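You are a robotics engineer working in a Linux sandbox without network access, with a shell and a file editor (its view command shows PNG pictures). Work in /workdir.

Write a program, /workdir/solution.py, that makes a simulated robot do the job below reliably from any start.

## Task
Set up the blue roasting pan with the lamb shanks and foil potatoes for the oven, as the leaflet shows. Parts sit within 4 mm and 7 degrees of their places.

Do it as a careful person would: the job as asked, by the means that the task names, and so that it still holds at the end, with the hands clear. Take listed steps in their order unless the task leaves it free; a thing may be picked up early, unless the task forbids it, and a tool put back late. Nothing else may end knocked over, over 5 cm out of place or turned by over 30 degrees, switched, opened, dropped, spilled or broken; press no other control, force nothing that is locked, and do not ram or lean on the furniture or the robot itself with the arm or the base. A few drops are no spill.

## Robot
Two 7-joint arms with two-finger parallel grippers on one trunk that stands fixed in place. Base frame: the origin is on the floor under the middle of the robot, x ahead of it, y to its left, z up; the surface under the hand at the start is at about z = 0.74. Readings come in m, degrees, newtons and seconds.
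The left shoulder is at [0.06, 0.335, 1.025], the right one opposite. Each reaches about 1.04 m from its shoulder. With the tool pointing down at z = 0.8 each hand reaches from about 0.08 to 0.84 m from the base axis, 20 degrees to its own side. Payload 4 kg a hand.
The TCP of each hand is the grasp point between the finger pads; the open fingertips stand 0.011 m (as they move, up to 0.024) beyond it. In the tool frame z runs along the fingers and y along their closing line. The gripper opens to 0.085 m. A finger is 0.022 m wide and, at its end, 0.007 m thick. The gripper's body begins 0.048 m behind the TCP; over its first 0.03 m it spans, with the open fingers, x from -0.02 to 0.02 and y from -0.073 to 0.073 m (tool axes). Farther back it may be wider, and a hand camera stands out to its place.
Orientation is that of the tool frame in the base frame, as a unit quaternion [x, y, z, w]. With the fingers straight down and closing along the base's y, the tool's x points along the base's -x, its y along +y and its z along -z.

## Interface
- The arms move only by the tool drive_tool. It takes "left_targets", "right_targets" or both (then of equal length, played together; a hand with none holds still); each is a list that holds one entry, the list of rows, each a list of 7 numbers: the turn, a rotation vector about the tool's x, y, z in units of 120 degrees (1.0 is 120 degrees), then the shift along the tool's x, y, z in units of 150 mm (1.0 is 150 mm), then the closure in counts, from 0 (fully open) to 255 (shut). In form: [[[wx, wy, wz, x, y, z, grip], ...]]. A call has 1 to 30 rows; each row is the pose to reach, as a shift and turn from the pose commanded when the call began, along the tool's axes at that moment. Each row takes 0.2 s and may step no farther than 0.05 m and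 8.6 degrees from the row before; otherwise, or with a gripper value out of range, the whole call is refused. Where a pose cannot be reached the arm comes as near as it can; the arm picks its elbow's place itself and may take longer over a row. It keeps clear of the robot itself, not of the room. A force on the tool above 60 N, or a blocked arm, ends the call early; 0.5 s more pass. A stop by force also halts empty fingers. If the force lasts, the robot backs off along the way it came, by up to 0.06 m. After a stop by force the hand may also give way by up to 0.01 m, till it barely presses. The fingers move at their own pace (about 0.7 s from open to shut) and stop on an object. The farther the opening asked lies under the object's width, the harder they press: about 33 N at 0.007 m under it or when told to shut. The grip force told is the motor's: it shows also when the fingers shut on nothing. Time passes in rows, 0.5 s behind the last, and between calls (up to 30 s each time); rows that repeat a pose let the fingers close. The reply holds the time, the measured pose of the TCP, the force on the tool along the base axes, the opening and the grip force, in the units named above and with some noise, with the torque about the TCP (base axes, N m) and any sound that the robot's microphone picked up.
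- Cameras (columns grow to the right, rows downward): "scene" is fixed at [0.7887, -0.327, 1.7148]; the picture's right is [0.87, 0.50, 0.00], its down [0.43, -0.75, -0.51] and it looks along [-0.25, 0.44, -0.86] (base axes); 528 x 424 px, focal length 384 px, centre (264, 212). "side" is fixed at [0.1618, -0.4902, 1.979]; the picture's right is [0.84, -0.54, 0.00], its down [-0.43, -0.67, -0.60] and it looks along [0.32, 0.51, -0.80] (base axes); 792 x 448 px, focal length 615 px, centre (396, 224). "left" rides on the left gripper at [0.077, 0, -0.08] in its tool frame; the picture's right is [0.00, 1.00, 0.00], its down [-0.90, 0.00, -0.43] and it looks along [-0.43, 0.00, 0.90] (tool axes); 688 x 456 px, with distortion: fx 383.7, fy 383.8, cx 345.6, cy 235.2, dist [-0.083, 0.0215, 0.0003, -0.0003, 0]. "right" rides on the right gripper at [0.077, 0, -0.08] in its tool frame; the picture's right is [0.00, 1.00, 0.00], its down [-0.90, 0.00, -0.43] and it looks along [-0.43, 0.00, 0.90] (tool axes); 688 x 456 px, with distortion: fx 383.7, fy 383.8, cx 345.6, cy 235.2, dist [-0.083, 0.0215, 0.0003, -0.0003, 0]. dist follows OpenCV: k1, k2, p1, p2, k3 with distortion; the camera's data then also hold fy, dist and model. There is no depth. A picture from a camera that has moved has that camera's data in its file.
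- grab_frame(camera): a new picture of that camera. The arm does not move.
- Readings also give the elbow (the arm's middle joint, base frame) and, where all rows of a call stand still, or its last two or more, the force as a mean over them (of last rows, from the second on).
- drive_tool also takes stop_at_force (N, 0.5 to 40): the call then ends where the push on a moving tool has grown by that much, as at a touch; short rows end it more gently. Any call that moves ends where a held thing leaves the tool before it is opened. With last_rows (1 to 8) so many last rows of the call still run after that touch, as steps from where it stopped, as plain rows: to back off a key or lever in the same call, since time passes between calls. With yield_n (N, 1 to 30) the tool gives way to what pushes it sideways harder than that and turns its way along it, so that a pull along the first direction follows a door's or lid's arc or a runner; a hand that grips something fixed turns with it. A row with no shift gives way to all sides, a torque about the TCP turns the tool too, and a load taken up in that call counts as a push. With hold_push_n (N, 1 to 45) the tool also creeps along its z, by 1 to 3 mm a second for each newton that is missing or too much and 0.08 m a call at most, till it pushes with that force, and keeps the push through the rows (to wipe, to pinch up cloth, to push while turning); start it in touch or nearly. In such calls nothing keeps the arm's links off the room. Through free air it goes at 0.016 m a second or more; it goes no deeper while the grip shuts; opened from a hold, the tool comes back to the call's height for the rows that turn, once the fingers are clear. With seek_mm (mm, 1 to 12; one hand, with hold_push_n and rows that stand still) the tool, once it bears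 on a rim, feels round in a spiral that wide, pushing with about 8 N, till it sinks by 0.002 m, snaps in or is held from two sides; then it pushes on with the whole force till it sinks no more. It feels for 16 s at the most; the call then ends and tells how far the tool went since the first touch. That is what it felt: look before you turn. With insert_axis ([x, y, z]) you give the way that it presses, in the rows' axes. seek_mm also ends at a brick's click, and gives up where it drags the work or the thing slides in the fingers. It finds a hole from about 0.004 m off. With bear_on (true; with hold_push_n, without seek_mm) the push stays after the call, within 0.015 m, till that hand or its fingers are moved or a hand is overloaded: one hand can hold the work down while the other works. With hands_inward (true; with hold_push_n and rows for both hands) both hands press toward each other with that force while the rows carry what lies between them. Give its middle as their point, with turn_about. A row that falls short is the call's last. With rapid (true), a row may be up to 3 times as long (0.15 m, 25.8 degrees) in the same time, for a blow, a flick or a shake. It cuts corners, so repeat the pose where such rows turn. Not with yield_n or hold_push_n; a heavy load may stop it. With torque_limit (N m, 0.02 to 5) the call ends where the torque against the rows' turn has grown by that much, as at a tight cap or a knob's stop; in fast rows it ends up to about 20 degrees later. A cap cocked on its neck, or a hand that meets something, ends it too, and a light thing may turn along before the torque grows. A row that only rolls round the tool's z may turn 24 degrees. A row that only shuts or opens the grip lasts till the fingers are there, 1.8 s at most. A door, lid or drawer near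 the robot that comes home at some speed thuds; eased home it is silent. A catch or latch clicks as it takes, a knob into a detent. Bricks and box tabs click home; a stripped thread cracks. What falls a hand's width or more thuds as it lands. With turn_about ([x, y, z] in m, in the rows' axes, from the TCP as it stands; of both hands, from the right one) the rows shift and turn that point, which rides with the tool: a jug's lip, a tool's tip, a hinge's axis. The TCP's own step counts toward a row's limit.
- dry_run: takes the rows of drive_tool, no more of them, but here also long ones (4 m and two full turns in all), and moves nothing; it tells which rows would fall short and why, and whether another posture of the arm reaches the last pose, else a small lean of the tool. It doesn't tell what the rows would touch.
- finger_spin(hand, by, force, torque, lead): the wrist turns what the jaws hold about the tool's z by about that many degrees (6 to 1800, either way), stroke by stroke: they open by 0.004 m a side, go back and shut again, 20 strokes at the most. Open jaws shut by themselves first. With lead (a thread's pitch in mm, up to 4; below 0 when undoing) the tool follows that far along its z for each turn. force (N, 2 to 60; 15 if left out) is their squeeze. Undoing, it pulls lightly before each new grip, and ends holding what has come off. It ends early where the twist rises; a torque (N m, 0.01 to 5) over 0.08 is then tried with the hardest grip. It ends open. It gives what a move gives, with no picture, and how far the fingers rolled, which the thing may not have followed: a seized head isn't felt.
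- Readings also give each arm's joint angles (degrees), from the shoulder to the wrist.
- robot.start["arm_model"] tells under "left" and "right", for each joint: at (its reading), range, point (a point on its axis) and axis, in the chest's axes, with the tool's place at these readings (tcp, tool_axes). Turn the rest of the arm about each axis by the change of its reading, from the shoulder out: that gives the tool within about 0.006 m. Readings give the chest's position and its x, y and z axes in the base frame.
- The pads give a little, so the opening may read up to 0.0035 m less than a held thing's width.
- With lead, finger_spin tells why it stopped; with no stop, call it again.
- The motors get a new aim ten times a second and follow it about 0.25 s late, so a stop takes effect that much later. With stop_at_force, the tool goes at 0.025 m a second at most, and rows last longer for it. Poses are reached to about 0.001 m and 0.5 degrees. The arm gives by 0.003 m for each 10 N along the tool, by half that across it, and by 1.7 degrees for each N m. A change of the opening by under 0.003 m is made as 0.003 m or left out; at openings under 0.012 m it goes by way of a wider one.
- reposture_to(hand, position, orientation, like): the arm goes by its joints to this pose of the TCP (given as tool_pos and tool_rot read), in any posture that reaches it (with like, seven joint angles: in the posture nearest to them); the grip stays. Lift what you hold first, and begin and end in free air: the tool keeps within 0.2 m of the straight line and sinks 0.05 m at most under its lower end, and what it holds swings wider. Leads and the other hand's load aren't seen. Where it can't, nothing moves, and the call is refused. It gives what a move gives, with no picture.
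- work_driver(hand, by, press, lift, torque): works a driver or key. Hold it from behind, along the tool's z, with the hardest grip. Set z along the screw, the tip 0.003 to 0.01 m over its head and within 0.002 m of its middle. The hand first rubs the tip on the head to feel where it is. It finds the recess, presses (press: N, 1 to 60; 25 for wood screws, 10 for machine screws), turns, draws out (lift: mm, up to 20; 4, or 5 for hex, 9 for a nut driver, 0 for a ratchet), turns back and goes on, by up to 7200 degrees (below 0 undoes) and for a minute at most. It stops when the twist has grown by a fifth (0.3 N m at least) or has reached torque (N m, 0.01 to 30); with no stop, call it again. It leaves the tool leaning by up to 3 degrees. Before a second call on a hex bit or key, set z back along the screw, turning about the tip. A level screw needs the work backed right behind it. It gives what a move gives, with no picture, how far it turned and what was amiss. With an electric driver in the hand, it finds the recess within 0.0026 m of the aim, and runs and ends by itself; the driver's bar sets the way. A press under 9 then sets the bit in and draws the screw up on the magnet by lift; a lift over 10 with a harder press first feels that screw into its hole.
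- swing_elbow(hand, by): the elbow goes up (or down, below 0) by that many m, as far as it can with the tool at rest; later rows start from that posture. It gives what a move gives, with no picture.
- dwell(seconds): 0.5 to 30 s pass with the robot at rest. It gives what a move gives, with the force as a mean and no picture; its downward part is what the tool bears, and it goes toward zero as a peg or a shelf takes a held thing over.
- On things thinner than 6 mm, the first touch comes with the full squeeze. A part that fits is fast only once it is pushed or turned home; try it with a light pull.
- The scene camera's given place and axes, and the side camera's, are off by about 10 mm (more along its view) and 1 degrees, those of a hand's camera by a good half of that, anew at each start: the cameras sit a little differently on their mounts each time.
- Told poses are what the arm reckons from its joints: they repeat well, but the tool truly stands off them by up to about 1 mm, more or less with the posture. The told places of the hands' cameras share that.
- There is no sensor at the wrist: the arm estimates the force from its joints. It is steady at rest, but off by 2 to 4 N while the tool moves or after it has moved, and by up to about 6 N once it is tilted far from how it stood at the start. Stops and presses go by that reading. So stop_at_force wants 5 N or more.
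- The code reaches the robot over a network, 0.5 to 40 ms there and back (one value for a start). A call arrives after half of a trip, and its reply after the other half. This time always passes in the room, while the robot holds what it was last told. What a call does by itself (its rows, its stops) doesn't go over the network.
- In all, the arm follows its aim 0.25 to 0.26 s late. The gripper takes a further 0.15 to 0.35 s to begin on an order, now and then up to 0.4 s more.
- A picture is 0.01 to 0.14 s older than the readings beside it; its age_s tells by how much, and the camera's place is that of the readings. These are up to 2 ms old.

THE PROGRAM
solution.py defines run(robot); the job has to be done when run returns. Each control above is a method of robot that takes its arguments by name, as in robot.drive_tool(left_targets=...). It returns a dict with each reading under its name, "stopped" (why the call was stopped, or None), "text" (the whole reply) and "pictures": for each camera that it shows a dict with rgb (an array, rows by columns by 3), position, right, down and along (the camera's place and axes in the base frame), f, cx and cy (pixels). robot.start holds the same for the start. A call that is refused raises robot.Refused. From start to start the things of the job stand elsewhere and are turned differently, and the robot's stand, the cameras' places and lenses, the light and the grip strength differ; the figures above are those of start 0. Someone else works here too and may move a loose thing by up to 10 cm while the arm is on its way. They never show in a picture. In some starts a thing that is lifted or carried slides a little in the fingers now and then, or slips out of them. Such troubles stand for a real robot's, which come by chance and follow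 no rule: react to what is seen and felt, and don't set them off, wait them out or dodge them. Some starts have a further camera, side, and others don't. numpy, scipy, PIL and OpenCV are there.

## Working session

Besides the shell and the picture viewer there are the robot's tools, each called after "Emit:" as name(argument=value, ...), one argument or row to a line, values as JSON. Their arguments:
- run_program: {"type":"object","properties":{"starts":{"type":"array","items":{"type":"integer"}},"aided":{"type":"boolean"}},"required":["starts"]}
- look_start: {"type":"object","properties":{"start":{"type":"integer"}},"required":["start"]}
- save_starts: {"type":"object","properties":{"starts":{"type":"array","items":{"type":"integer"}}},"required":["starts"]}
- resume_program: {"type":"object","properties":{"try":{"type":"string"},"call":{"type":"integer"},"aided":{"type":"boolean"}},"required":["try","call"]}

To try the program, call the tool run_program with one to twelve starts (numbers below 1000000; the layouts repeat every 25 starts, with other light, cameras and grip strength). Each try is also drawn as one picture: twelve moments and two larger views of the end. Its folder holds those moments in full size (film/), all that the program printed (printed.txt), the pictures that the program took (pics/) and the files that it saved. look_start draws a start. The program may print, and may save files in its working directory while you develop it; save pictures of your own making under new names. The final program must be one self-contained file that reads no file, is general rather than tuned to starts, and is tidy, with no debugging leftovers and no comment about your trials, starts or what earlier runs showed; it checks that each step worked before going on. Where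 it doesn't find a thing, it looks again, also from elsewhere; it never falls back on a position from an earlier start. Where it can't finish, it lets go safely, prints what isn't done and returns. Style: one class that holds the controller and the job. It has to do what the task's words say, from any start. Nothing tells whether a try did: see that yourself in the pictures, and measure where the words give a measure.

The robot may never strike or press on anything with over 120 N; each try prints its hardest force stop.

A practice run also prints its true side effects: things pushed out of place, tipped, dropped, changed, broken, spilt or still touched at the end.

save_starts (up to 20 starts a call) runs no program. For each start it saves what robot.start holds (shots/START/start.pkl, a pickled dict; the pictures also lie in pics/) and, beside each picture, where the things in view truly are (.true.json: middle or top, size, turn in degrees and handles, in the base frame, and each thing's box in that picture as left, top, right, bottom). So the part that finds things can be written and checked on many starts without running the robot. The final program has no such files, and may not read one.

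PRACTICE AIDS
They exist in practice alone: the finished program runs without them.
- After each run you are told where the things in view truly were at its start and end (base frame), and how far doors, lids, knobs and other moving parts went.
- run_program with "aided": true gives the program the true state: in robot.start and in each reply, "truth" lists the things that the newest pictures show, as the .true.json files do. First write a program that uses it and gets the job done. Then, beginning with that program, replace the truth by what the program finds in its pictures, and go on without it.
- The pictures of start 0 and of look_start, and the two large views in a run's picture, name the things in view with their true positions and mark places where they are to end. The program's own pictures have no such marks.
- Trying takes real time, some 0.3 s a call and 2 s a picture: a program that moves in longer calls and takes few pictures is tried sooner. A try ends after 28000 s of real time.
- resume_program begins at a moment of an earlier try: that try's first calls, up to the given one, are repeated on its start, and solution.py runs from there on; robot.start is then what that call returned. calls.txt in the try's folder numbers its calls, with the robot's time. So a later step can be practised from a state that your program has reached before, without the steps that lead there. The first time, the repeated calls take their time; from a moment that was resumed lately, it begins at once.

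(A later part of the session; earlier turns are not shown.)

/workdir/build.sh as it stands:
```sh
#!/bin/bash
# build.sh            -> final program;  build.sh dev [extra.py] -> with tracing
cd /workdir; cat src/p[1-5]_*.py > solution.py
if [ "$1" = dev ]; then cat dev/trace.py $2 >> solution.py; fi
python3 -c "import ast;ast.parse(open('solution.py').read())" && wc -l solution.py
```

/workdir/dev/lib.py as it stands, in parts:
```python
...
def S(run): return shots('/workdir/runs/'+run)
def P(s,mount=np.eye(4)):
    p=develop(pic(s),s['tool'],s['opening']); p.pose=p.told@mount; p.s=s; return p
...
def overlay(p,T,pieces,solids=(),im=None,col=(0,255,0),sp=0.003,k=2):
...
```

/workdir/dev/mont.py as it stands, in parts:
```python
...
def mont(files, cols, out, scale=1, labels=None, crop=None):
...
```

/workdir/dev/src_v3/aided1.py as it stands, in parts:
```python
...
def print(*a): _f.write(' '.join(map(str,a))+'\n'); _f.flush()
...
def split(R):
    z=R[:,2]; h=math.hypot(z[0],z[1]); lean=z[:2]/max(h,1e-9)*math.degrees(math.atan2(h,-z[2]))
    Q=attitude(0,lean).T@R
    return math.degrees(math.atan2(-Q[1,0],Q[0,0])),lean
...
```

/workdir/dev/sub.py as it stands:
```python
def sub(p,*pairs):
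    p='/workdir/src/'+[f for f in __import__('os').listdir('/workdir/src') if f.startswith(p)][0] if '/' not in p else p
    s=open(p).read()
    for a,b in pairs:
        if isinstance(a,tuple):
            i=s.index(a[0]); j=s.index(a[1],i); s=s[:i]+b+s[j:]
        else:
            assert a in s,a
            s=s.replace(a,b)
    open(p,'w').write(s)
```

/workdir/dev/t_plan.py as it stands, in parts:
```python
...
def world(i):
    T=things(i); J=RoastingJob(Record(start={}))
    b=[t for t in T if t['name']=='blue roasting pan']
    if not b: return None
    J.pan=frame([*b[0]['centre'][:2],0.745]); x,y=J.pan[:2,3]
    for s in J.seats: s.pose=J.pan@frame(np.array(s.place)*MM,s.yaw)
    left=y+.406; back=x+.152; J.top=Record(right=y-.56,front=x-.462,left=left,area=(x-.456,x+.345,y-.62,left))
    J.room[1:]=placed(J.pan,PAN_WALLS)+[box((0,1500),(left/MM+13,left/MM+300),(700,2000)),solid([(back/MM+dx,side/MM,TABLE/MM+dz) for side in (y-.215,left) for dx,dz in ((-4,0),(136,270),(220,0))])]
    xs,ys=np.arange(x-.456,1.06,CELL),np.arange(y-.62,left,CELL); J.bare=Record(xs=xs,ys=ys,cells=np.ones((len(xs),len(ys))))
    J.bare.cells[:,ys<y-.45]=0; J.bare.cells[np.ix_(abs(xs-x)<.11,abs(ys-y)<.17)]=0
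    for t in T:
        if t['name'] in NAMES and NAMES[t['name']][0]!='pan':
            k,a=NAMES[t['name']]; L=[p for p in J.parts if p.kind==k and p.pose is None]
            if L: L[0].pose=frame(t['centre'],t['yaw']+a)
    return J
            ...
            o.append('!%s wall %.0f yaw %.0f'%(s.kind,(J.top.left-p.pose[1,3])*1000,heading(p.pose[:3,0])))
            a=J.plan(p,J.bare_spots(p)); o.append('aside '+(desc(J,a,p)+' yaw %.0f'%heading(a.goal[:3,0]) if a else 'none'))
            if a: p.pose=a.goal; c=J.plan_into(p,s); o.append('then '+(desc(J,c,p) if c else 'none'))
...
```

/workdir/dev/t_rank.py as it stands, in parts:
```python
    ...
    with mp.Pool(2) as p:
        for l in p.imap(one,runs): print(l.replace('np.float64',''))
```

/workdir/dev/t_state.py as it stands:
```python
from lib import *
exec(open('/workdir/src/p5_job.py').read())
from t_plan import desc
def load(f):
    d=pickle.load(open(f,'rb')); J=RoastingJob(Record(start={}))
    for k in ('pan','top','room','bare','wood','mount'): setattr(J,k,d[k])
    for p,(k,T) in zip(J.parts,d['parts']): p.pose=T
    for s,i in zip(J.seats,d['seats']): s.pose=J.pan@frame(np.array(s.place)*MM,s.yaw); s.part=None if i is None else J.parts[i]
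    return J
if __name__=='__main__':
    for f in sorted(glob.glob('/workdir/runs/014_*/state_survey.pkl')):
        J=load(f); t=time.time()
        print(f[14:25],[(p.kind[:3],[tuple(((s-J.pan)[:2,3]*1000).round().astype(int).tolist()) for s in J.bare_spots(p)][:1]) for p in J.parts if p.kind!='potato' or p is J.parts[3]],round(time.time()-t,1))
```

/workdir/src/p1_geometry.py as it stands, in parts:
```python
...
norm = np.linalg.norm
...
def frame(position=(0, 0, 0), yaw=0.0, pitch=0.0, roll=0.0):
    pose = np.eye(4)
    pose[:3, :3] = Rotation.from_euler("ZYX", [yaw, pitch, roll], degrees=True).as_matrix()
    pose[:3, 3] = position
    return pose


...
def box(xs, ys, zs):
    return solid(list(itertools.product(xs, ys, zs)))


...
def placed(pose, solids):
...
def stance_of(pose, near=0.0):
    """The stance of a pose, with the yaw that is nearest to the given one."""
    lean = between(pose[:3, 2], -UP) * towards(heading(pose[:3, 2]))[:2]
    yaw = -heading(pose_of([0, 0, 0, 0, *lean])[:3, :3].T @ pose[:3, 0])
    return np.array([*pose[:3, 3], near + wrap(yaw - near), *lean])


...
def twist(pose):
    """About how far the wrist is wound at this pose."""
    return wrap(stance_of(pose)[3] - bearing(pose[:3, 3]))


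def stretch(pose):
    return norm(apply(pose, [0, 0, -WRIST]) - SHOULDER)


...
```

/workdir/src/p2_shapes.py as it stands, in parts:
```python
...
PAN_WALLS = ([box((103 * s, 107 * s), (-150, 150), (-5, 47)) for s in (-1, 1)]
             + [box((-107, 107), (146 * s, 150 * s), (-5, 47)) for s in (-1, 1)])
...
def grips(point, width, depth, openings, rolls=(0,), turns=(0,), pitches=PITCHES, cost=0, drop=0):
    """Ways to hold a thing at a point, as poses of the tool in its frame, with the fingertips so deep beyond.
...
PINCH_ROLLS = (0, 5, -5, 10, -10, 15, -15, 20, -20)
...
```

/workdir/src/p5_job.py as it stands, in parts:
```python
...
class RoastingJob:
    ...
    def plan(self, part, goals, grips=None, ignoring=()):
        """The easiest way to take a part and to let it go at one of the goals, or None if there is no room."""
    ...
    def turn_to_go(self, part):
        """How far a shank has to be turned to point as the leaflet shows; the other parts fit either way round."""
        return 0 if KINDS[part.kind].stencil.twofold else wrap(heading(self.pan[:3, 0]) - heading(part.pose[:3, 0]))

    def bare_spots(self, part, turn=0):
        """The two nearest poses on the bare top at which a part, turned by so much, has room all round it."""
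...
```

View /workdir/view/a.png

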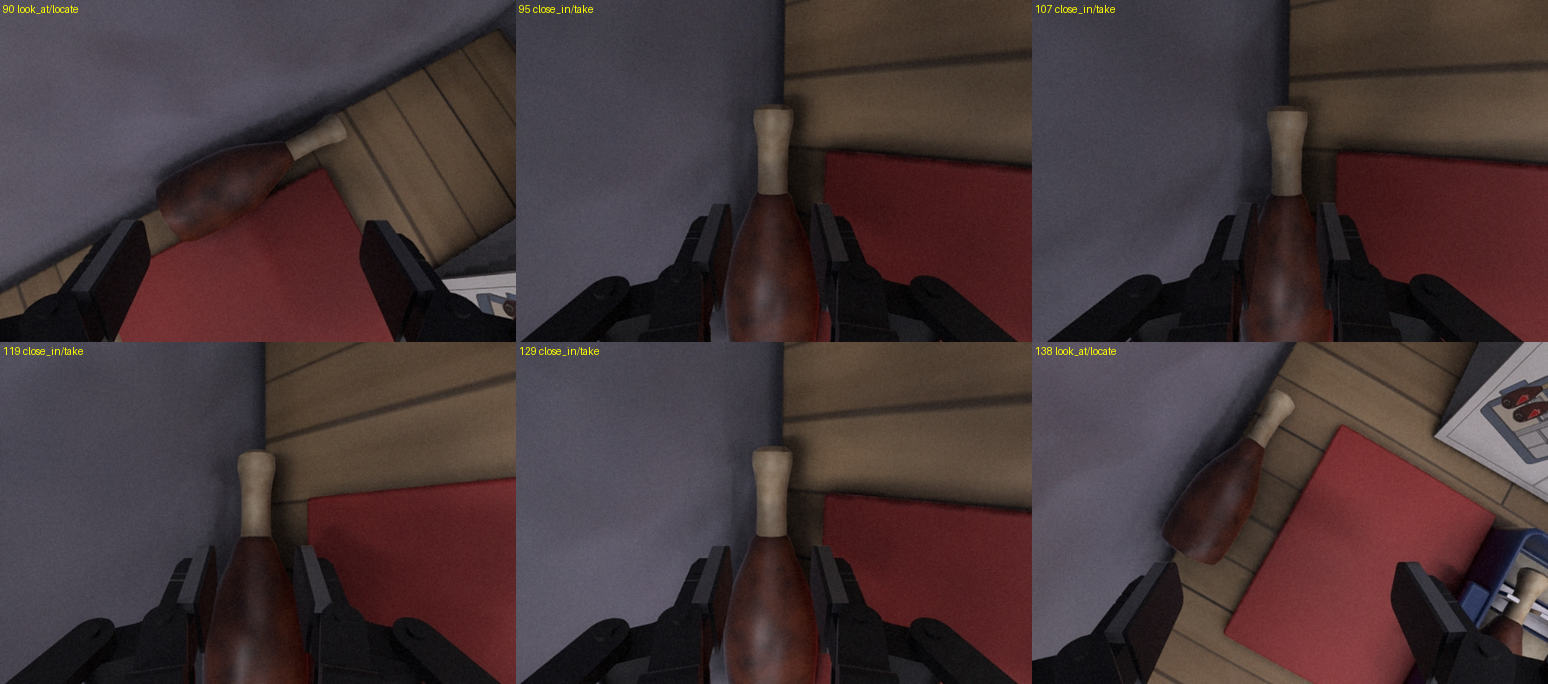

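```bash
cd /workdir/dev; python3 - <<'EOF'
from sub import sub
sub('p2',("grips((41, 0, 0), 17, 7,","grips((41, 0, 0), 20, 7,"))
EOF
awk '$1>=158 && $1<=182' ../runs/026_start319/dev.txt | cut -c1-160; echo; sed -n '/seat potato/,$p' ../runs/026_start320/dev.txt | grep -v "refresh\|close_in\|  see\|  !" | cut -c1-150 | head -90
```

```text
159 t=282     refresh rack0 1 [ -0.4 -77.4  28.7] -179.7 m0.94 TRUE-off [-0.7 -0.4 -0.7] -0 tilt 0
159 t=282     see potato3 1 1.0 [  48.  -110.4   25.2] 1.0 m0.68 other 0.30 TRUE-off [0.3 0.4 2.8] -2 tilt 0
159 t=282     refine potato3 1 [  47.8 -109.9   28. ] 0.4 m0.61 TRUE-off [ 0.5 -0.1  0. ] -1 tilt 0
159 t=282 SEATED potato3 (48, -110, 28) [-0.4 -0.   0. ] TRUE-off [ 0.1 -0.1  0. ] -1 tilt 0
159 t=282 == seat potato (-48, -110, 28) try 1 cpu 34
161 t=286     see potato5 1 1.0 [ -46.  -238.5   19. ] 170.5 m0.90 other 0.17 TRUE-off [-0.4  0.4  0. ] -0 tilt 0
161 t=286     refine potato5 1 [ -46.  -238.5   19. ] 170.5 m0.90 TRUE-off [-0.4  0.4  0. ] -0 tilt 0
161 t=286 take potato5 c124 d0 x0 w51 o68 r54 (0,-22) -> [ -47.8 -110.1   28. ] -179.9
163 t=288     close_in potato5 1 [ -45.6 -239.    19. ] 176.3 m0.90 TRUE-off [ 0.1 -0.   0. ] -6 tilt 0
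163 t=288     close_in potato5 2 [ -46.  -238.5   19. ] 170.5 m0.90 TRUE-off [-0.4  0.4  0. ] -0 tilt 0
166 t=294   NOT-TAKEN 0.0683 TRUE-off [ -1.6  23.2 -59.1] -0 tilt 0
168 t=295     see potato5 1 1.0 [ -46.1 -239.    19. ] 170.6 m0.90 other 0.23 TRUE-off [-0.4 -0.1  0. ] -1 tilt 0
168 t=295     refine potato5 1 [ -46.1 -239.    19. ] 170.6 m0.90 TRUE-off [-0.4 -0.1  0. ] -1 tilt 0
168 t=295 == seat potato (-48, -110, 28) try 2 cpu 36
168 t=295 take potato5 c129 d0 x0 w51 o68 r54 (0,-20) -> [ -47.8 -110.1   28. ] -179.9
170 t=300     close_in potato5 1 [ -45.8 -238.7   19. ] 176.0 m0.90 TRUE-off [-0.1  0.3  0. ] -6 tilt 0
170 t=300     close_in potato5 2 [ -46.1 -239.    19. ] 170.6 m0.90 TRUE-off [-0.4 -0.1  0. ] -1 tilt 0
173 t=304   NOT-TAKEN 0.0683 TRUE-off [  0.4  21.1 -59.2] -1 tilt 0
175 t=307     see potato5 1 1.0 [ -45.9 -238.7   19. ] 170.3 m0.90 other 0.19 TRUE-off [-0.2  0.3  0. ] -0 tilt 0
175 t=307     refine potato5 1 [ -45.9 -238.7   19. ] 170.4 m0.90 TRUE-off [-0.2  0.3  0. ] -0 tilt 0
175 t=307 == seat potato (-48, -110, 28) try 3 cpu 38
177 t=310     see potato4 1 1.0 [-247.4 -376.3   19. ] 1.7 m0.90 other 0.00 TRUE-off [ 0.6 -0.7  0. ] 0 tilt 0
177 t=310     refine potato4 1 [-247.3 -376.3   19. ] 1.7 m0.90 TRUE-off [ 0.6 -0.7  0. ] 0 tilt 0
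177 t=310 take potato4 c109 d0 x0 w51 o68 r54 (0,-22) -> [ -47.8 -110.1   28. ] 0.1
179 t=313     close_in potato4 1 [-247.9 -376.7   19. ] 6.6 m0.90 TRUE-off [ 1.1 -0.4  0. ] -5 tilt 0
179 t=313     close_in potato4 2 [-247.3 -376.3   19. ] 1.8 m0.90 TRUE-off [ 0.6 -0.7  0. ] 0 tilt 0
182 t=318   took 0.0505 TRUE-off [ 0.7 -0.5 -0.3] -1 tilt 1

102 t=205 == seat potato (48, -110, 28) try 1 cpu 22
104 t=209     refine potato5 1 [-178.3 -212.8   19. ] 11.2 m0.90 TRUE-off [-0.6  0.2  0. ] 1 tilt 0
104 t=209 take potato5 c110 d0 x0 w51 o68 r54 (0,-22) -> [  47.2 -110.3   28. ] -0.4
106 t=212   NOT-TAKEN 0.0684 TRUE-off [  0.7 -65.6 -49.9] 0 tilt 10
110 t=215     refine potato5 1 [-165.5 -272.1   19. ] 8.1 m0.90 TRUE-off [-1.2  1.5  1. ] -0 tilt 47
110 t=215 == seat potato (48, -110, 28) try 2 cpu 24
110 t=215 take potato5 c122 d0 x0 w51 o68 r54 (0,-20) -> [  47.2 -110.3   28. ] -0.4
115 t=224   took 0.0502 TRUE-off [-1.9  1.3  0.9] 1 tilt 46
117 t=228   carried 0.0502 [  47.  -104.4  112. ] 0.1 TRUE-off [-0.9  1.6  1.8] 1 tilt 46
120 t=235   lowered [-0.6  0.6  1.5] [-1.2, -1.5, -3.3] 0.0502 TRUE-off [-2.2  1.6  3. ] 0 tilt 46
122 t=238   released 0.0536 TRUE-off [-1.2  2.6  1. ] 1 tilt 47
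124 t=239     refine potato5 1 [  46.8 -106.2   28. ] 0.0 m0.50 TRUE-off [-0.8 -1.6  1. ] 1 tilt 47
124 t=239 == seat potato (48, -110, 28) try 3 cpu 26
124 t=239 take potato5 c78 d0 x0 w51 o60 r54 (0,-20) -> [  47.2 -110.3   28. ] -0.4
128 t=247   took 0.0498 TRUE-off [-1.2  0.5  0.6] 1 tilt 48
131 t=251   released 0.0536 TRUE-off [-0.2  0.6  1. ] 1 tilt 47
133 t=253     refine potato5 1 [  49.6 -110.9   28. ] 6.4 m0.42 TRUE-off [-2.4  1.4  1. ] -5 tilt 47
133 t=253 == seat potato (48, -110, 28) try 4 cpu 28
133 t=253 take potato5 c106 d0 x0 w51 o54 r54 (0,-20) -> [  47.2 -110.3   28. ] -0.4
137 t=261   took 0.0498 TRUE-off [-2.3  0.9  0.5] -5 tilt 45
140 t=265   released 0.0536 TRUE-off [-2.2  2.6  1. ] -4 tilt 47
142 t=267     refine potato5 1 [  45.3 -108.6   28. ] 173.5 m0.51 TRUE-off [ 0.3 -0.8  1. ] 2 tilt 47
142 t=267 == seat potato (48, -110, 28) try 5 cpu 28
142 t=267 take potato5 c182 d0 x0 w51 o54 r54 (0,-20) -> [  47.2 -110.3   28. ] 179.6
146 t=275   took 0.0498 TRUE-off [ 0.6 -0.4 -0.2] 2 tilt 47
148 t=277   carried 0.0498 [  47.7 -104.9  113.3] -0.4 TRUE-off [ 0.7 -0.1 -0.6] 2 tilt 47
151 t=284   lowered [-0.3  1.   2.9] [0.6, -1.9, -1.6] 0.0498 TRUE-off [ 1.2 -1.6  3. ] 2 tilt 47
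153 t=286   released 0.0536 TRUE-off [ 1.2 -0.6  1. ] 2 tilt 47
155 t=288     refine potato5 1 [  46.2 -110.7   28. ] -179.3 m0.45 TRUE-off [ 0.2 -1.   1. ] 1 tilt 47
155 t=288 SEATED potato5 (48, -110, 28) [-1.  -0.4  0. ] TRUE-off [-1.2  0.6  1. ] 2 tilt 47
155 t=288 == seat potato (-48, -110, 28) try 1 cpu 30
157 t=291     refine potato3 1 [  18.  -329.7   19. ] 90.8 m0.90 TRUE-off [-1.   1.9  0. ] 0 tilt 0
157 t=291 take potato3 c114 d0 x0 w51 o68 r54 (0,-22) -> [ -48.8 -109.7   28. ] -0.4
162 t=301   took 0.0505 TRUE-off [-1.8 -0.5 -0.9] -1 tilt 2
164 t=306   carried 0.0498 [ -47.8 -103.7  111.8] -0.7 TRUE-off [-1.1 -1.7 -2.2] 1 tilt 7
168 t=314   lowered [-0.5  1.3  4.3] [-0.2, 0.6, -2.3] 0.0498 TRUE-off [-1.2 -1.1  2. ] 0 tilt 7
170 t=317   released 0.0543 TRUE-off [-2.2  1.9  0. ] -1 tilt 0
172 t=319     refine potato3 1 [ -50.9 -108.3   28. ] -4.5 m0.59 TRUE-off [-0.1  0.5  0. ] 3 tilt 0
172 t=319 == seat potato (-48, -110, 28) try 2 cpu 32
172 t=319 take potato3 c95 d0 x0 w51 o54 r54 (0,-20) -> [ -48.8 -109.7   28. ] -0.4
176 t=326   took 0.0498 TRUE-off [-0.6 -2.  -0.2] 3 tilt 0
179 t=330   released 0.054 TRUE-off [-1.2 -2.1  0. ] 2 tilt 0
181 t=332     refine potato3 1 [ -49.1 -109.9   28. ] -0.0 m0.54 TRUE-off [-0.8 -1.8  0. ] 2 tilt 0
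181 t=332 SEATED potato3 (-48, -110, 28) [-0.4 -0.2 -0. ] TRUE-off [-1.2 -2.1  0. ] 2 tilt 0
181 t=332 == seat potato (48, -44, 28) try 1 cpu 33
183 t=337     refine potato4 1 [-342.2  -96.7   19. ] 85.4 m0.90 TRUE-off [-0.1 -0.2  0. ] -0 tilt 0
183 t=337 take potato4 c62 d0 x0 w51 o68 r54 (0,0) -> [ 47.7 -44.3  28. ] 179.6
188 t=343   took 0.0521 TRUE-off [-0.4 -0.2  0.1] -0 tilt 0
190 t=349   carried 0.0521 [ 47.8 -45.3 114.9] -0.3 TRUE-off [-0.1  0.4 -0.3] -1 tilt 1
193 t=355   lowered [-0.7 -0.2  1.2] [1.2, -0.9, 0.8] 0.0521 TRUE-off [0.6 0.4 1. ] -1 tilt 0
195 t=358   released 0.0555 TRUE-off [-1.4  1.4  0. ] -1 tilt 0
197 t=359     refine potato4 1 [ 47.7 -48.2  28. ] -174.0 m0.48 TRUE-off [-1.6 -2.3  0. ] -7 tilt 0
197 t=359 == seat potato (48, -44, 28) try 2 cpu 35
197 t=359 take potato4 c104 d0 x0 w51 o54 r54 (0,-5) -> [ 47.7 -44.3  28. ] 179.6
201 t=367   took 0.049 TRUE-off [-1.5  0.7 -1.8] -3 tilt 4
204 t=371   released 0.0543 TRUE-off [-1.4  5.4  0. ] -4 tilt 0
206 t=373     refine potato4 1 [ 49.2 -50.8  28. ] -3.1 m0.52 TRUE-off [-0.2  1.   0. ] -1 tilt 0
206 t=373 == seat potato (48, -44, 28) try 3 cpu 37
206 t=373 take potato4 c139 d0 x0 w51 o54 r54 (0,-5) -> [ 47.7 -44.3  28. ] -0.4
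210 t=380   took 0.0479 TRUE-off [ 0.5  0.2 -3.5] -3 tilt 4
213 t=385   released 0.0543 TRUE-off [ 1.4 -4.4  0. ] -4 tilt 0
215 t=387     refine potato4 1 [ 49.8 -49.9  28. ] -3.6 m0.51 TRUE-off [-0.9  1.1  0. ] -0 tilt 0
215 t=387 == seat potato (48, -44, 28) try 4 cpu 38
215 t=387 take potato4 c112 d0 x0 w51 o54 r54 (0,-5) -> [ 47.7 -44.3  28. ] -0.4
219 t=394   took 0.0486 TRUE-off [ 0.9 -0.2 -2.6] -3 tilt 4
222 t=399   released 0.054 TRUE-off [ 2.4 -4.4  0. ] -3 tilt 0
224 t=400     refine potato4 1 [ 49.9 -48.9  28. ] -3.0 m0.53 TRUE-off [0.2 0.2 0. ] -0 tilt 0
224 t=400 == seat potato (48, -44, 28) try 5 cpu 40
224 t=400 take potato4 c164 d0 x0 w51 o54 r54 (0,-10) -> [ 47.7 -44.3  28. ] -0.4
228 t=409   took 0.0513 TRUE-off [ 0.  -0.1  0.5] 0 tilt 0
230 t=411   carried 0.0513 [ 48.  -41.9 113.7] -0.2 TRUE-off [-0.  -0.3 -0.3] 0 tilt 0
233 t=418   lowered [-0.2  0.2  0.9] [-1.4, -1.7, -0.4] 0.0513 TRUE-off [-0.6 -0.4  1. ] 0 tilt 1
235 t=421   released 0.0543 TRUE-off [-0.7  0.6  0. ] -1 tilt 0
237 t=422     refine potato4 1 [ 46.9 -43.6  28. ] -2.7 m0.51 TRUE-off [ 0.1 -0.1  0. ] 2 tilt 0
237 t=422 SEATED potato4 (48, -44, 28) [-0.8  0.7  0. ] TRUE-off [-0.7  0.6  0. ] -1 tilt 0
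237 t=422 == seat potato (-48, -44, 28) try 1 cpu 42
239 t=426     refine potato6 1 [ -99.9 -417.1   19. ] 68.5 m0.90 TRUE-off [-1.8  2.6  0. ] -1 tilt 0
239 t=426 take potato6 c63 d0 x0 w51 o68 r54 (0,0) -> [-48.3 -43.7  28. ] 179.6
244 t=434   took 0.0521 TRUE-off [-0.6 -0.  -0.1] -1 tilt 1
246 t=440   carried 0.0521 [-47.1 -44.3 114.9] -0.7 TRUE-off [-1.1 -0.5 -0.3] -0 tilt 1
249 t=446   lowered [-0.5  0.   1.7] [-1.0, -0.6, -0.8] 0.0521 TRUE-off [-0.3  0.1  2. ] -1 tilt 1
250 t=448       PUSHED divider (0, 0, 22) [0. 2. 0.] drive_tool set_fingers let_go let_go
251 t=449   released 0.0555 TRUE-off [-0.3  0.1  0. ] -2 tilt 0
253 t=451     refine potato6 1 [-47.9 -43.6  28. ] 178.0 m0.57 TRUE-off [0.1 0.1 0. ] -0 tilt 0
253 t=451 SEATED potato6 (-48, -44, 28) [0.4 0.1 0. ] TRUE-off [ 0.3 -0.1  0. ] -2 tilt 0
FINAL div(0,1) res(-0,1) rac(-1,-1) sha(1,-1) sha(-1,-2) pot(-2,-1) pot(-2,-2) pot(-1,0) pot(-0,0)
END t 456.4 calls 258 pics 51 open 0 tries [1, 1, 1, 1, 1, 5, 2, 5, 1]
```

```bash
cd /workdir; sed -n '160,174p' runs/026_start319/calls.txt | cut -c1-200; cat > solution.py <<'EOF'
def run(robot):
    print(robot.start['text'])
EOF
cd dev; python3 - <<'EOF'
from t_state import *
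sh=S('026_start319')
for s in sh:
    if s['n'] in (163,170): print(s['tool'],stance_of(s['tool']),twist(s['tool']),stretch(s['tool']),stretch(s['tool']@frame([0,0,.055])))
EOF
```

```text
160 285.6 s drive_tool
161 285.6 s grab_frame
162 288.2 s drive_tool
163 288.2 s grab_frame
164 288.9 s drive_tool
165 291.2 s drive_tool
166 293.5 s drive_tool
167 295.2 s drive_tool
168 295.2 s grab_frame
169 299.5 s drive_tool
170 299.5 s grab_frame
171 300.2 s drive_tool
172 302.5 s drive_tool
173 304.2 s drive_tool
174 306.7 s drive_tool
[[ 0.99 -0.16 -0.07  0.69]
 [-0.17 -0.92 -0.36  0.2 ]
 [-0.    0.37 -0.93  0.83]
 [ 0.    0.    0.    1.  ]] [  0.69   0.2    0.83  -9.81  -3.9  -21.18] 2.209280301523961 0.6550174109285154 0.6471473644295269
[[ 0.99 -0.16 -0.05  0.69]
 [-0.17 -0.93 -0.33  0.2 ]
 [ 0.    0.34 -0.94  0.83]
 [ 0.    0.    0.    1.  ]] [  0.69   0.2    0.83  -9.55  -3.02 -19.5 ] 2.690879737785963 0.6514626219667741 0.6442117623374399
```

Emit:
resume_program(
  try="026_start319",
  call=165,
)

```text
start 319: the program ran to its end; ended at 291 s after 0 calls; force stops 0; side effects: roast pan is still touched; picture: runs/027_start319/film.png
truly, at the start (base frame, m): pan divider middle [0.409, 0.596, 0.762], turned 8.0 degrees; bone rest middle [0.527, 0.45, 0.761], turned 109.0 degrees; potato rack middle [0.848, 0.116, 0.768], turned 18.0 degrees; lamb shank middle [0.706, 0.758, 0.779], turned 6.0 degrees; lamb shank middle [0.709, 0.666, 0.779], turned -1.0 degrees; foil-wrapped potato middle [0.683, 0.163, 0.764], turned -19.0 degrees; foil-wrapped potato middle [0.483, 0.038, 0.764], turned 2.0 degrees; foil-wrapped potato middle [0.523, 0.163, 0.764], turned 160.0 degrees; foil-wrapped potato middle [0.463, 0.283, 0.764], turned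 76.0 degrees; flame cap middle [0.558, -0.483, 0.747], turned -90.0 degrees; inner crown middle [0.563, -0.397, 0.748], turned -90.0 degrees; ring cover middle [0.666, -0.515, 0.746], turned -90.0 degrees; pot support middle [0.619, -0.629, 0.787], turned -90.0 degrees; gas jet middle [0.565, -0.27, 0.749], turned -90.0 degrees; pot support middle [0.665, -0.629, 0.787], turned -90.0 degrees; gas ring body middle [0.752, -0.325, 0.778], turned -90.0 degrees
truly, at the end (base frame, m): pan divider middle [0.73, 0.415, 0.767], turned -90.0 degrees; bone rest middle [0.776, 0.492, 0.766], turned -90.0 degrees; potato rack middle [0.73, 0.338, 0.773], turned 90.0 degrees; lamb shank middle [0.732, 0.458, 0.774], turned 1.0 degrees; lamb shank middle [0.73, 0.524, 0.774], turned 0.0 degrees; foil-wrapped potato middle [0.684, 0.176, 0.764], turned -10.0 degrees; foil-wrapped potato middle [0.483, 0.038, 0.764], turned 2.0 degrees; foil-wrapped potato middle [0.778, 0.305, 0.773], turned 179.0 degrees; foil-wrapped potato middle [0.463, 0.283, 0.764], turned 76.0 degrees; blue roasting pan middle [0.73, 0.415, 0.766], turned -90.0 degrees; flame ring middle [0.63, -0.12, 0.746], turned -90.0 degrees; spill dish middle [0.786, -0.113, 0.749], turned -90.0 degrees; leaflet middle [0.958, 0.474, 0.873], turned -92.0 degrees; flame cap middle [0.558, -0.483, 0.747], turned -90.0 degrees; gas knob middle [0.563, -0.21, 0.752], turned -90.0 degrees
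time_s: 291.2
left_tool_pos: [0.6852, 0.1845, 0.7868]
left_tool_rot: [0.98, -0.081, -0.014, 0.183]
left_force: [-0.2, -1.2, 2.5]
left_wrist_torque: [0.42, 0.17, 0.02]
left_opening: 0.0683
left_finger_force: 0.0
left_joint angles: [-9.8, 65.7, -33.6, 56.8, 10.3, 63.4, -1.1]
left_elbow: [0.4351, 0.401, 1.2011]
right_tool_pos: [0.35, -0.4201, 1.0798]
right_tool_rot: [1.0, -0.001, 0.0, -0.001]
right_force: [0.7, -0.8, 1.7]
right_wrist_torque: [0.14, 0.1, 0.06]
right_opening: 0.0851
right_finger_force: 0.1
right_joint angles: [-7.6, -1.1, 9.9, 101.4, 0.0, 79.7, 17.4]
right_elbow: [0.053, -0.3349, 1.446]
left joints allow a turn about the tool's z of: [200.0, -200.0]
chest position: [-0.0, -0.0, 1.0247]
chest axes: [[1.0, 0.0, 0.0001], [0.0, 1.0, 0.0], [-0.0001, 0.0, 1.0]]
stopped in row 3 (left hand): the force on the tool changed by as much as was asked; the commanded pose now lies on the row's line, as far along as the tool got
```

```bash
cd /workdir/dev; cat t_err.py; python3 t_err.py 19; cat > t_nudge.py <<'EOF'
import glob,re,numpy as np,collections
R=collections.defaultdict(list)
for f in sorted(glob.glob('/workdir/runs/*/dev.txt')):
    if int(f.split('/')[3][:3])<14: continue
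    L=open(f).read().split('\n'); cur=None
    for i,l in enumerate(L):
        m=re.search(r'refine (potato|shank)\d \d \[(.*?)\]',l)
        if m: last=np.array(m.group(2).split(),float)
        m=re.search(r'take (potato|shank)\d c(\d+) (?:d\d+ )?x(-?\d+) w(\d+) o(\d+) r(\d+) \((-?\d+),(-?\d+)\) -> \[(.*?)\]',l)
        if m:
            g=np.array(m.group(9).split(),float); cur=dict(kind=m.group(1),d=np.linalg.norm((g-last)[:2]),carried=False,y=round(g[1]/10),roll=abs(int(m.group(8))),w=m.group(4),run=f.split('/')[3]) if abs(g[0])<60 and abs(g[1])<120 else None
        if cur and 'carried' in l: cur['carried']=True
        if cur and ('SLIPPED' in l or 'BLOCKED' in l): cur=None
        if cur and 'NOT-TAKEN' in l: R[cur['kind'],cur['y'],'near' if cur['d']<15 else 'far','nottaken'].append(0); cur=None
        m=re.search(r'released .*TRUE-off \[(.*?)\] (-?\d+)',l)
        if cur and m:
            e=np.linalg.norm(np.array(m.group(1).split(),float)[:2])
            R[cur['kind'],cur['y'],'near' if cur['d']<15 else 'far','carry' if cur['carried'] else 'nudge'].append(round(e,1)); cur=None
for k in sorted(R): v=R[k]; print(k,len(v),np.percentile(v,[50,75,90,100]).round(1), v if len(v)<22 else '')
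EOF
python3 t_nudge.py | sed 's/np.float64//g'
```

```text
import re,glob,sys,collections,numpy as np
np.set_printoptions(precision=2,suppress=True,linewidth=200)
V=lambda s:np.array(s.split(),float)
E=collections.defaultdict(list); PE=[]; N=[]; first=collections.defaultdict(list); fin=[]
for f in sorted(glob.glob('/workdir/runs/*/dev.txt')):
    run=f.split('/')[-2]
    if int(run[:3])<int(sys.argv[1]): continue
    L=open(f).read().split('\n')
    m=re.search(r'pan \[(.*?)\] (\S+) TRUE-off \[(.*?)\]',L[0])
    if not m: continue
    pe=V(m[3])[:2]; yaw=float(m[2]); PE.append([*pe,yaw])
    pan=V(m[1])+pe
    for l in L:
        m=re.search(r'SEATED ([a-z]+)\d (\(.*?\)) \[(.*?)\] TRUE-off \[(.*?)\]',l)
        if m:
            place=np.array(eval(m[2]))[:2]; meas=V(m[3])[:2]; t=V(m[4])[:2]
            if m[1]=='rest': continue
            a=np.radians(yaw); R=np.array([[np.cos(a),-np.sin(a)],[np.sin(a),np.cos(a)]])
            true=R@(place+t)-pe-place
            E[m[1],tuple(place)].append([*(true-meas),*true])
        if l.startswith('FINAL'): fin+=[np.hypot(*map(float,x)) for x in re.findall(r'\((-?\d+),(-?\d+)\)',l)]
print('pan err',np.mean(PE,0),np.std(PE,0),np.abs(PE).max(0))
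for k,v in E.items():
    v=np.array(v); print(k[0],*k[1],len(v),'true-meas mean',v[:,:2].mean(0),'sd',v[:,:2].std(0),'max',np.hypot(*v[:,:2].T).max().round(1),'| true mean',v[:,2:].mean(0),'sd',v[:,2:].std(0),'max',np.hypot(*v[:,2:].T).max().round(1))
print('final',len(fin),np.sort(fin)[-8:])
pan err [ 0.16 -0.13  0.03] [0.44 0.53 0.29] [1.1  1.5  0.56]
divider 0 0 37 true-meas mean [0.08 0.13] sd [0.43 0.55] max 2.1 | true mean [0.38 0.06] sd [0.75 0.46] max 2.2
rack 0 -77 37 true-meas mean [-0.02  0.23] sd [0.53 0.47] max 1.9 | true mean [ 0.02 -0.05] sd [0.97 0.84] max 3.2
shank 0 109 37 true-meas mean [ 0.09 -0.24] sd [0.71 0.46] max 1.8 | true mean [-0.36 -0.18] sd [1.1  0.84] max 3.2
shank 0 43 34 true-meas mean [ 0.15 -0.16] sd [0.57 0.37] max 1.3 | true mean [ 0.47 -0.23] sd [1.17 1.06] max 3.6
potato 48 -110 33 true-meas mean [0.06 0.27] sd [0.77 0.54] max 2.2 | true mean [-0.03  0.05] sd [1.19 1.31] max 3.2
potato -48 -110 33 true-meas mean [-0.01 -0.2 ] sd [0.72 0.66] max 2.7 | true mean [-0.28 -0.19] sd [0.93 1.13] max 3.1
potato 48 -44 33 true-meas mean [0.15 0.15] sd [0.55 0.54] max 1.9 | true mean [-0.36  0.08] sd [1.   0.93] max 3.0
potato -48 -44 32 true-meas mean [0.15 0.12] sd [0.4  0.49] max 1.2 | true mean [-0.54  0.08] sd [0.79 0.92] max 2.3
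final 312 [2.83 3.   3.   3.16 3.16 3.16 3.16 3.61]Traceback (most recent call last):
  File "/workdir/dev/t_nudge.py", line 11, in <module>
    g=np.array(m.group(9).split(),float); cur=dict(kind=m.group(1),d=np.linalg.norm((g-last)[:2]),carried=False,y=round(g[1]/10),roll=abs(int(m.group(8))),w=m.group(4),run=f.split('/')[3]) if abs(g[0])<60 and abs(g[1])<120 else None
                                                                                       ^^^^
NameError: name 'last' is not defined. Did you mean: 'list'?
```

```bash
cd /workdir/dev; sed -i 's/L=open(f).read().split(.\\n.); cur=None/&; last=np.zeros(3)+999/' t_nudge.py; python3 t_nudge.py | sed 's/np.float64//g; s/[()]//g'
```

```text
'potato', -11, 'far', 'carry' 85 [2.1 2.9 4.7 6.1] 
'potato', -11, 'far', 'nottaken' 13 [0. 0. 0. 0.] [0, 0, 0, 0, 0, 0, 0, 0, 0, 0, 0, 0, 0]
'potato', -11, 'far', 'nudge' 1 [1.5 1.5 1.5 1.5] [1.5]
'potato', -11, 'near', 'carry' 2 [1.6 1.8 1.9 2. ] [2.0, 1.3]
'potato', -11, 'near', 'nottaken' 1 [0. 0. 0. 0.] [0]
'potato', -11, 'near', 'nudge' 22 [1.4 2.3 3.6 9. ] 
'potato', -4, 'far', 'carry' 81 [1.1 1.7 2.8 6.3] 
'potato', -4, 'far', 'nottaken' 17 [0. 0. 0. 0.] [0, 0, 0, 0, 0, 0, 0, 0, 0, 0, 0, 0, 0, 0, 0, 0, 0]
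'potato', -4, 'near', 'carry' 2 [1.6 1.9 2.1 2.2] [2.2, 0.9]
'potato', -4, 'near', 'nudge' 9 [2.4 4.6 5.1 5.6] [4.0, 1.3, 0.9, 2.4, 1.2, 5.6, 4.6, 5.0, 0.9]
'shank', 4, 'far', 'carry' 41 [1.3 2.  2.5 4.4] 
'shank', 4, 'near', 'nudge' 3 [0.9 1.  1.1 1.1] [0.5, 0.9, 1.1]
'shank', 11, 'far', 'carry' 44 [1.2 2.5 5.2 6.8] 
'shank', 11, 'far', 'nottaken' 1 [0. 0. 0. 0.] [0]
'shank', 11, 'far', 'nudge' 4 [1.4 2.6 4.4 5.5] [5.5, 0.4, 1.7, 1.2]
'shank', 11, 'near', 'nudge' 10 [1.  1.6 2.2 3.4] [1.8, 1.1, 3.4, 0.5, 1.2, 0.9, 2.1, 0.9, 1.0, 0.1]
```

```bash
cd /workdir/dev; python3 - <<'EOF'
from t_state import *
J=load('/workdir/runs/026_start319/state_survey.pkl'); sh=S('026_start319')
ims=[]
H=[box((-40,40),(150*s,170*s),(39,47)) for s in (-1,1)]
for s in sh:
    if s['n'] in (161,8):
        p=P(s,J.mount); ims.append(overlay(p,J.pan,H+PAN_WALLS,k=1,sp=0.004))
mont(ims,2,'../view/a.png',1.0)
EOF
```

```text
(no output)
```

View /workdir/view/a.png

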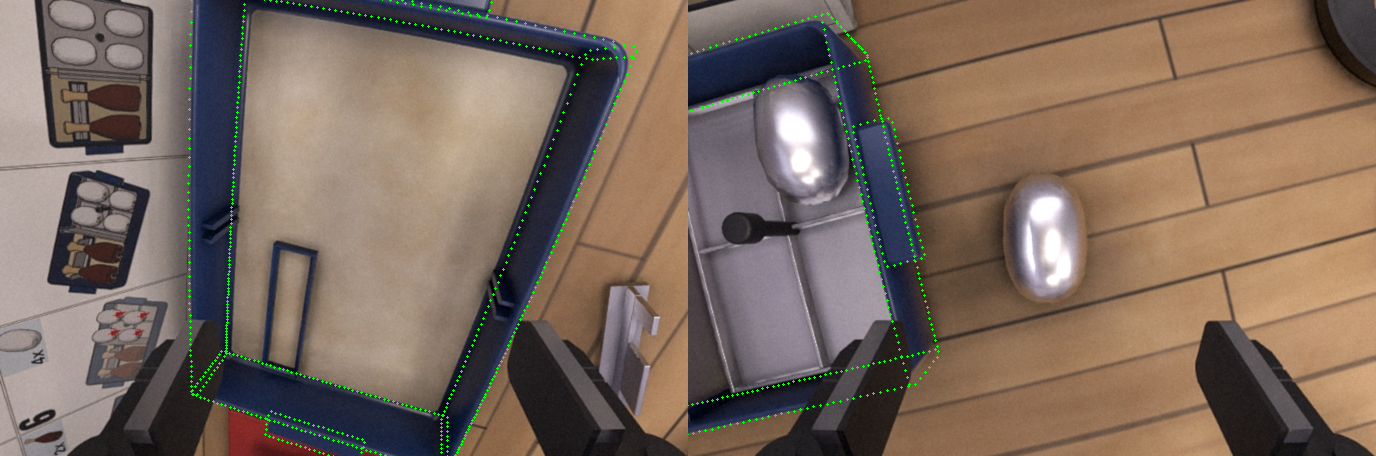

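```bash
cd /workdir/dev; python3 - <<'EOF'
from sub import sub
sub('p2',("""             + [box((-107, 107), (146 * s, 150 * s), (-5, 47)) for s in (-1, 1)])
""","""             + [box((-107, 107), (146 * s, 150 * s), (-5, 47)) for s in (-1, 1)])
PAN_HANDLES = [box((-40, 40), (150 * s, 170 * s), (38, 46)) for s in (-1, 1)]
"""),
("""        pinches=grips((0, 0, 0), 51, 0, (60, 54), PINCH_ROLLS)
        + grips((0, 0, 0), 79, 2, (85,), (0, 5, -5), (90,), cost=40),""",
"""        pinches=grips((0, 0, 0), 51, 3.5, (60, 54), PINCH_ROLLS)
        + grips((0, 0, 0), 51, 0, (60, 54), PINCH_ROLLS, cost=40)
        + grips((0, 0, 0), 79, 2, (85,), (0, 5, -5), (90,), cost=80),"""))
sub('p5',("placed(self.pan, PAN_WALLS) + [wall","placed(self.pan, PAN_WALLS + PAN_HANDLES) + [wall"),
("seat.tries % 5 > 0","seat.tries % 4 > 0"),("SNUG if seat.tries < 4","SNUG if seat.tries < 6"))
EOF
sed -i 's/placed(J.pan,PAN_WALLS)/placed(J.pan,PAN_WALLS+PAN_HANDLES)/' t_plan.py
python3 - <<'EOF'
import re
s=open('/workdir/dev/t_plan.py').read()
s=s.replace("a=J.plan(p,J.bare_spots(p));","a=next(filter(None,(J.plan(p,J.bare_spots(p,np.clip(J.turn_to_go(p),-l,l))) for l in (90,45,0))),None);")
open('/workdir/dev/t_plan.py','w').write(s)
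EOF
export OMP_NUM_THREADS=1; (timeout 500 python3 t_plan.py $(seq 0 12) > /tmp/a.txt &  timeout 500 python3 t_plan.py $(seq 13 24) > /tmp/b.txt; wait); cat /tmp/a.txt /tmp/b.txt | cut -c1-260
```

```text
0  5s
1  5s
2  4s
3  6s
4  7s
5 no pan
6 !shank wall 196 yaw -152 | aside d0 c9 x-24 w56 o74 r74 (0,0) yaw -62 | then d0 c72 x-24 w56 o74 r74 (10,29) | bone d0 c17 x41 w20 o34 r34 (0,0) | !shank wall 63 yaw -174 | aside d0 c17 x-24 w56 o74 r74 (0,-10) yaw -84 | then d15 c125 x-24 w56 o74 r60 (0,0) 
7 sha d15 c165 x-24 w56 o74 r60 (10,0) 7s
8 no pan
9 !shank wall 15 yaw 178 | aside none | bone d0 c53 x41 w20 o26 r34 (0,-30) 9s
10  5s
11 no pan
12 !shank wall 38 yaw 177 | aside d0 c36 x-24 w56 o74 r74 (0,-25) yaw 87 | then d15 c122 x-24 w56 o74 r60 (0,0) | bone d0 c14 x41 w20 o34 r34 (0,0) 5s
13  6s
14 no pan
15  5s
16 !shank wall 16 yaw 0 | aside none | bone d0 c56 x41 w20 o34 r34 (15,38) 9s
17  5s
18  5s
19 no pan
20  6s
21  6s
22 no pan
23 !shank wall 184 yaw -177 | aside d0 c9 x-24 w56 o74 r74 (0,0) yaw -87 | then d15 c125 x-24 w56 o74 r60 (0,0) | bone d0 c16 x41 w20 o34 r34 (0,0) 5s
24 no pan
```

```bash
cd /workdir; ./build.sh dev
```

```text
1560 solution.py
```

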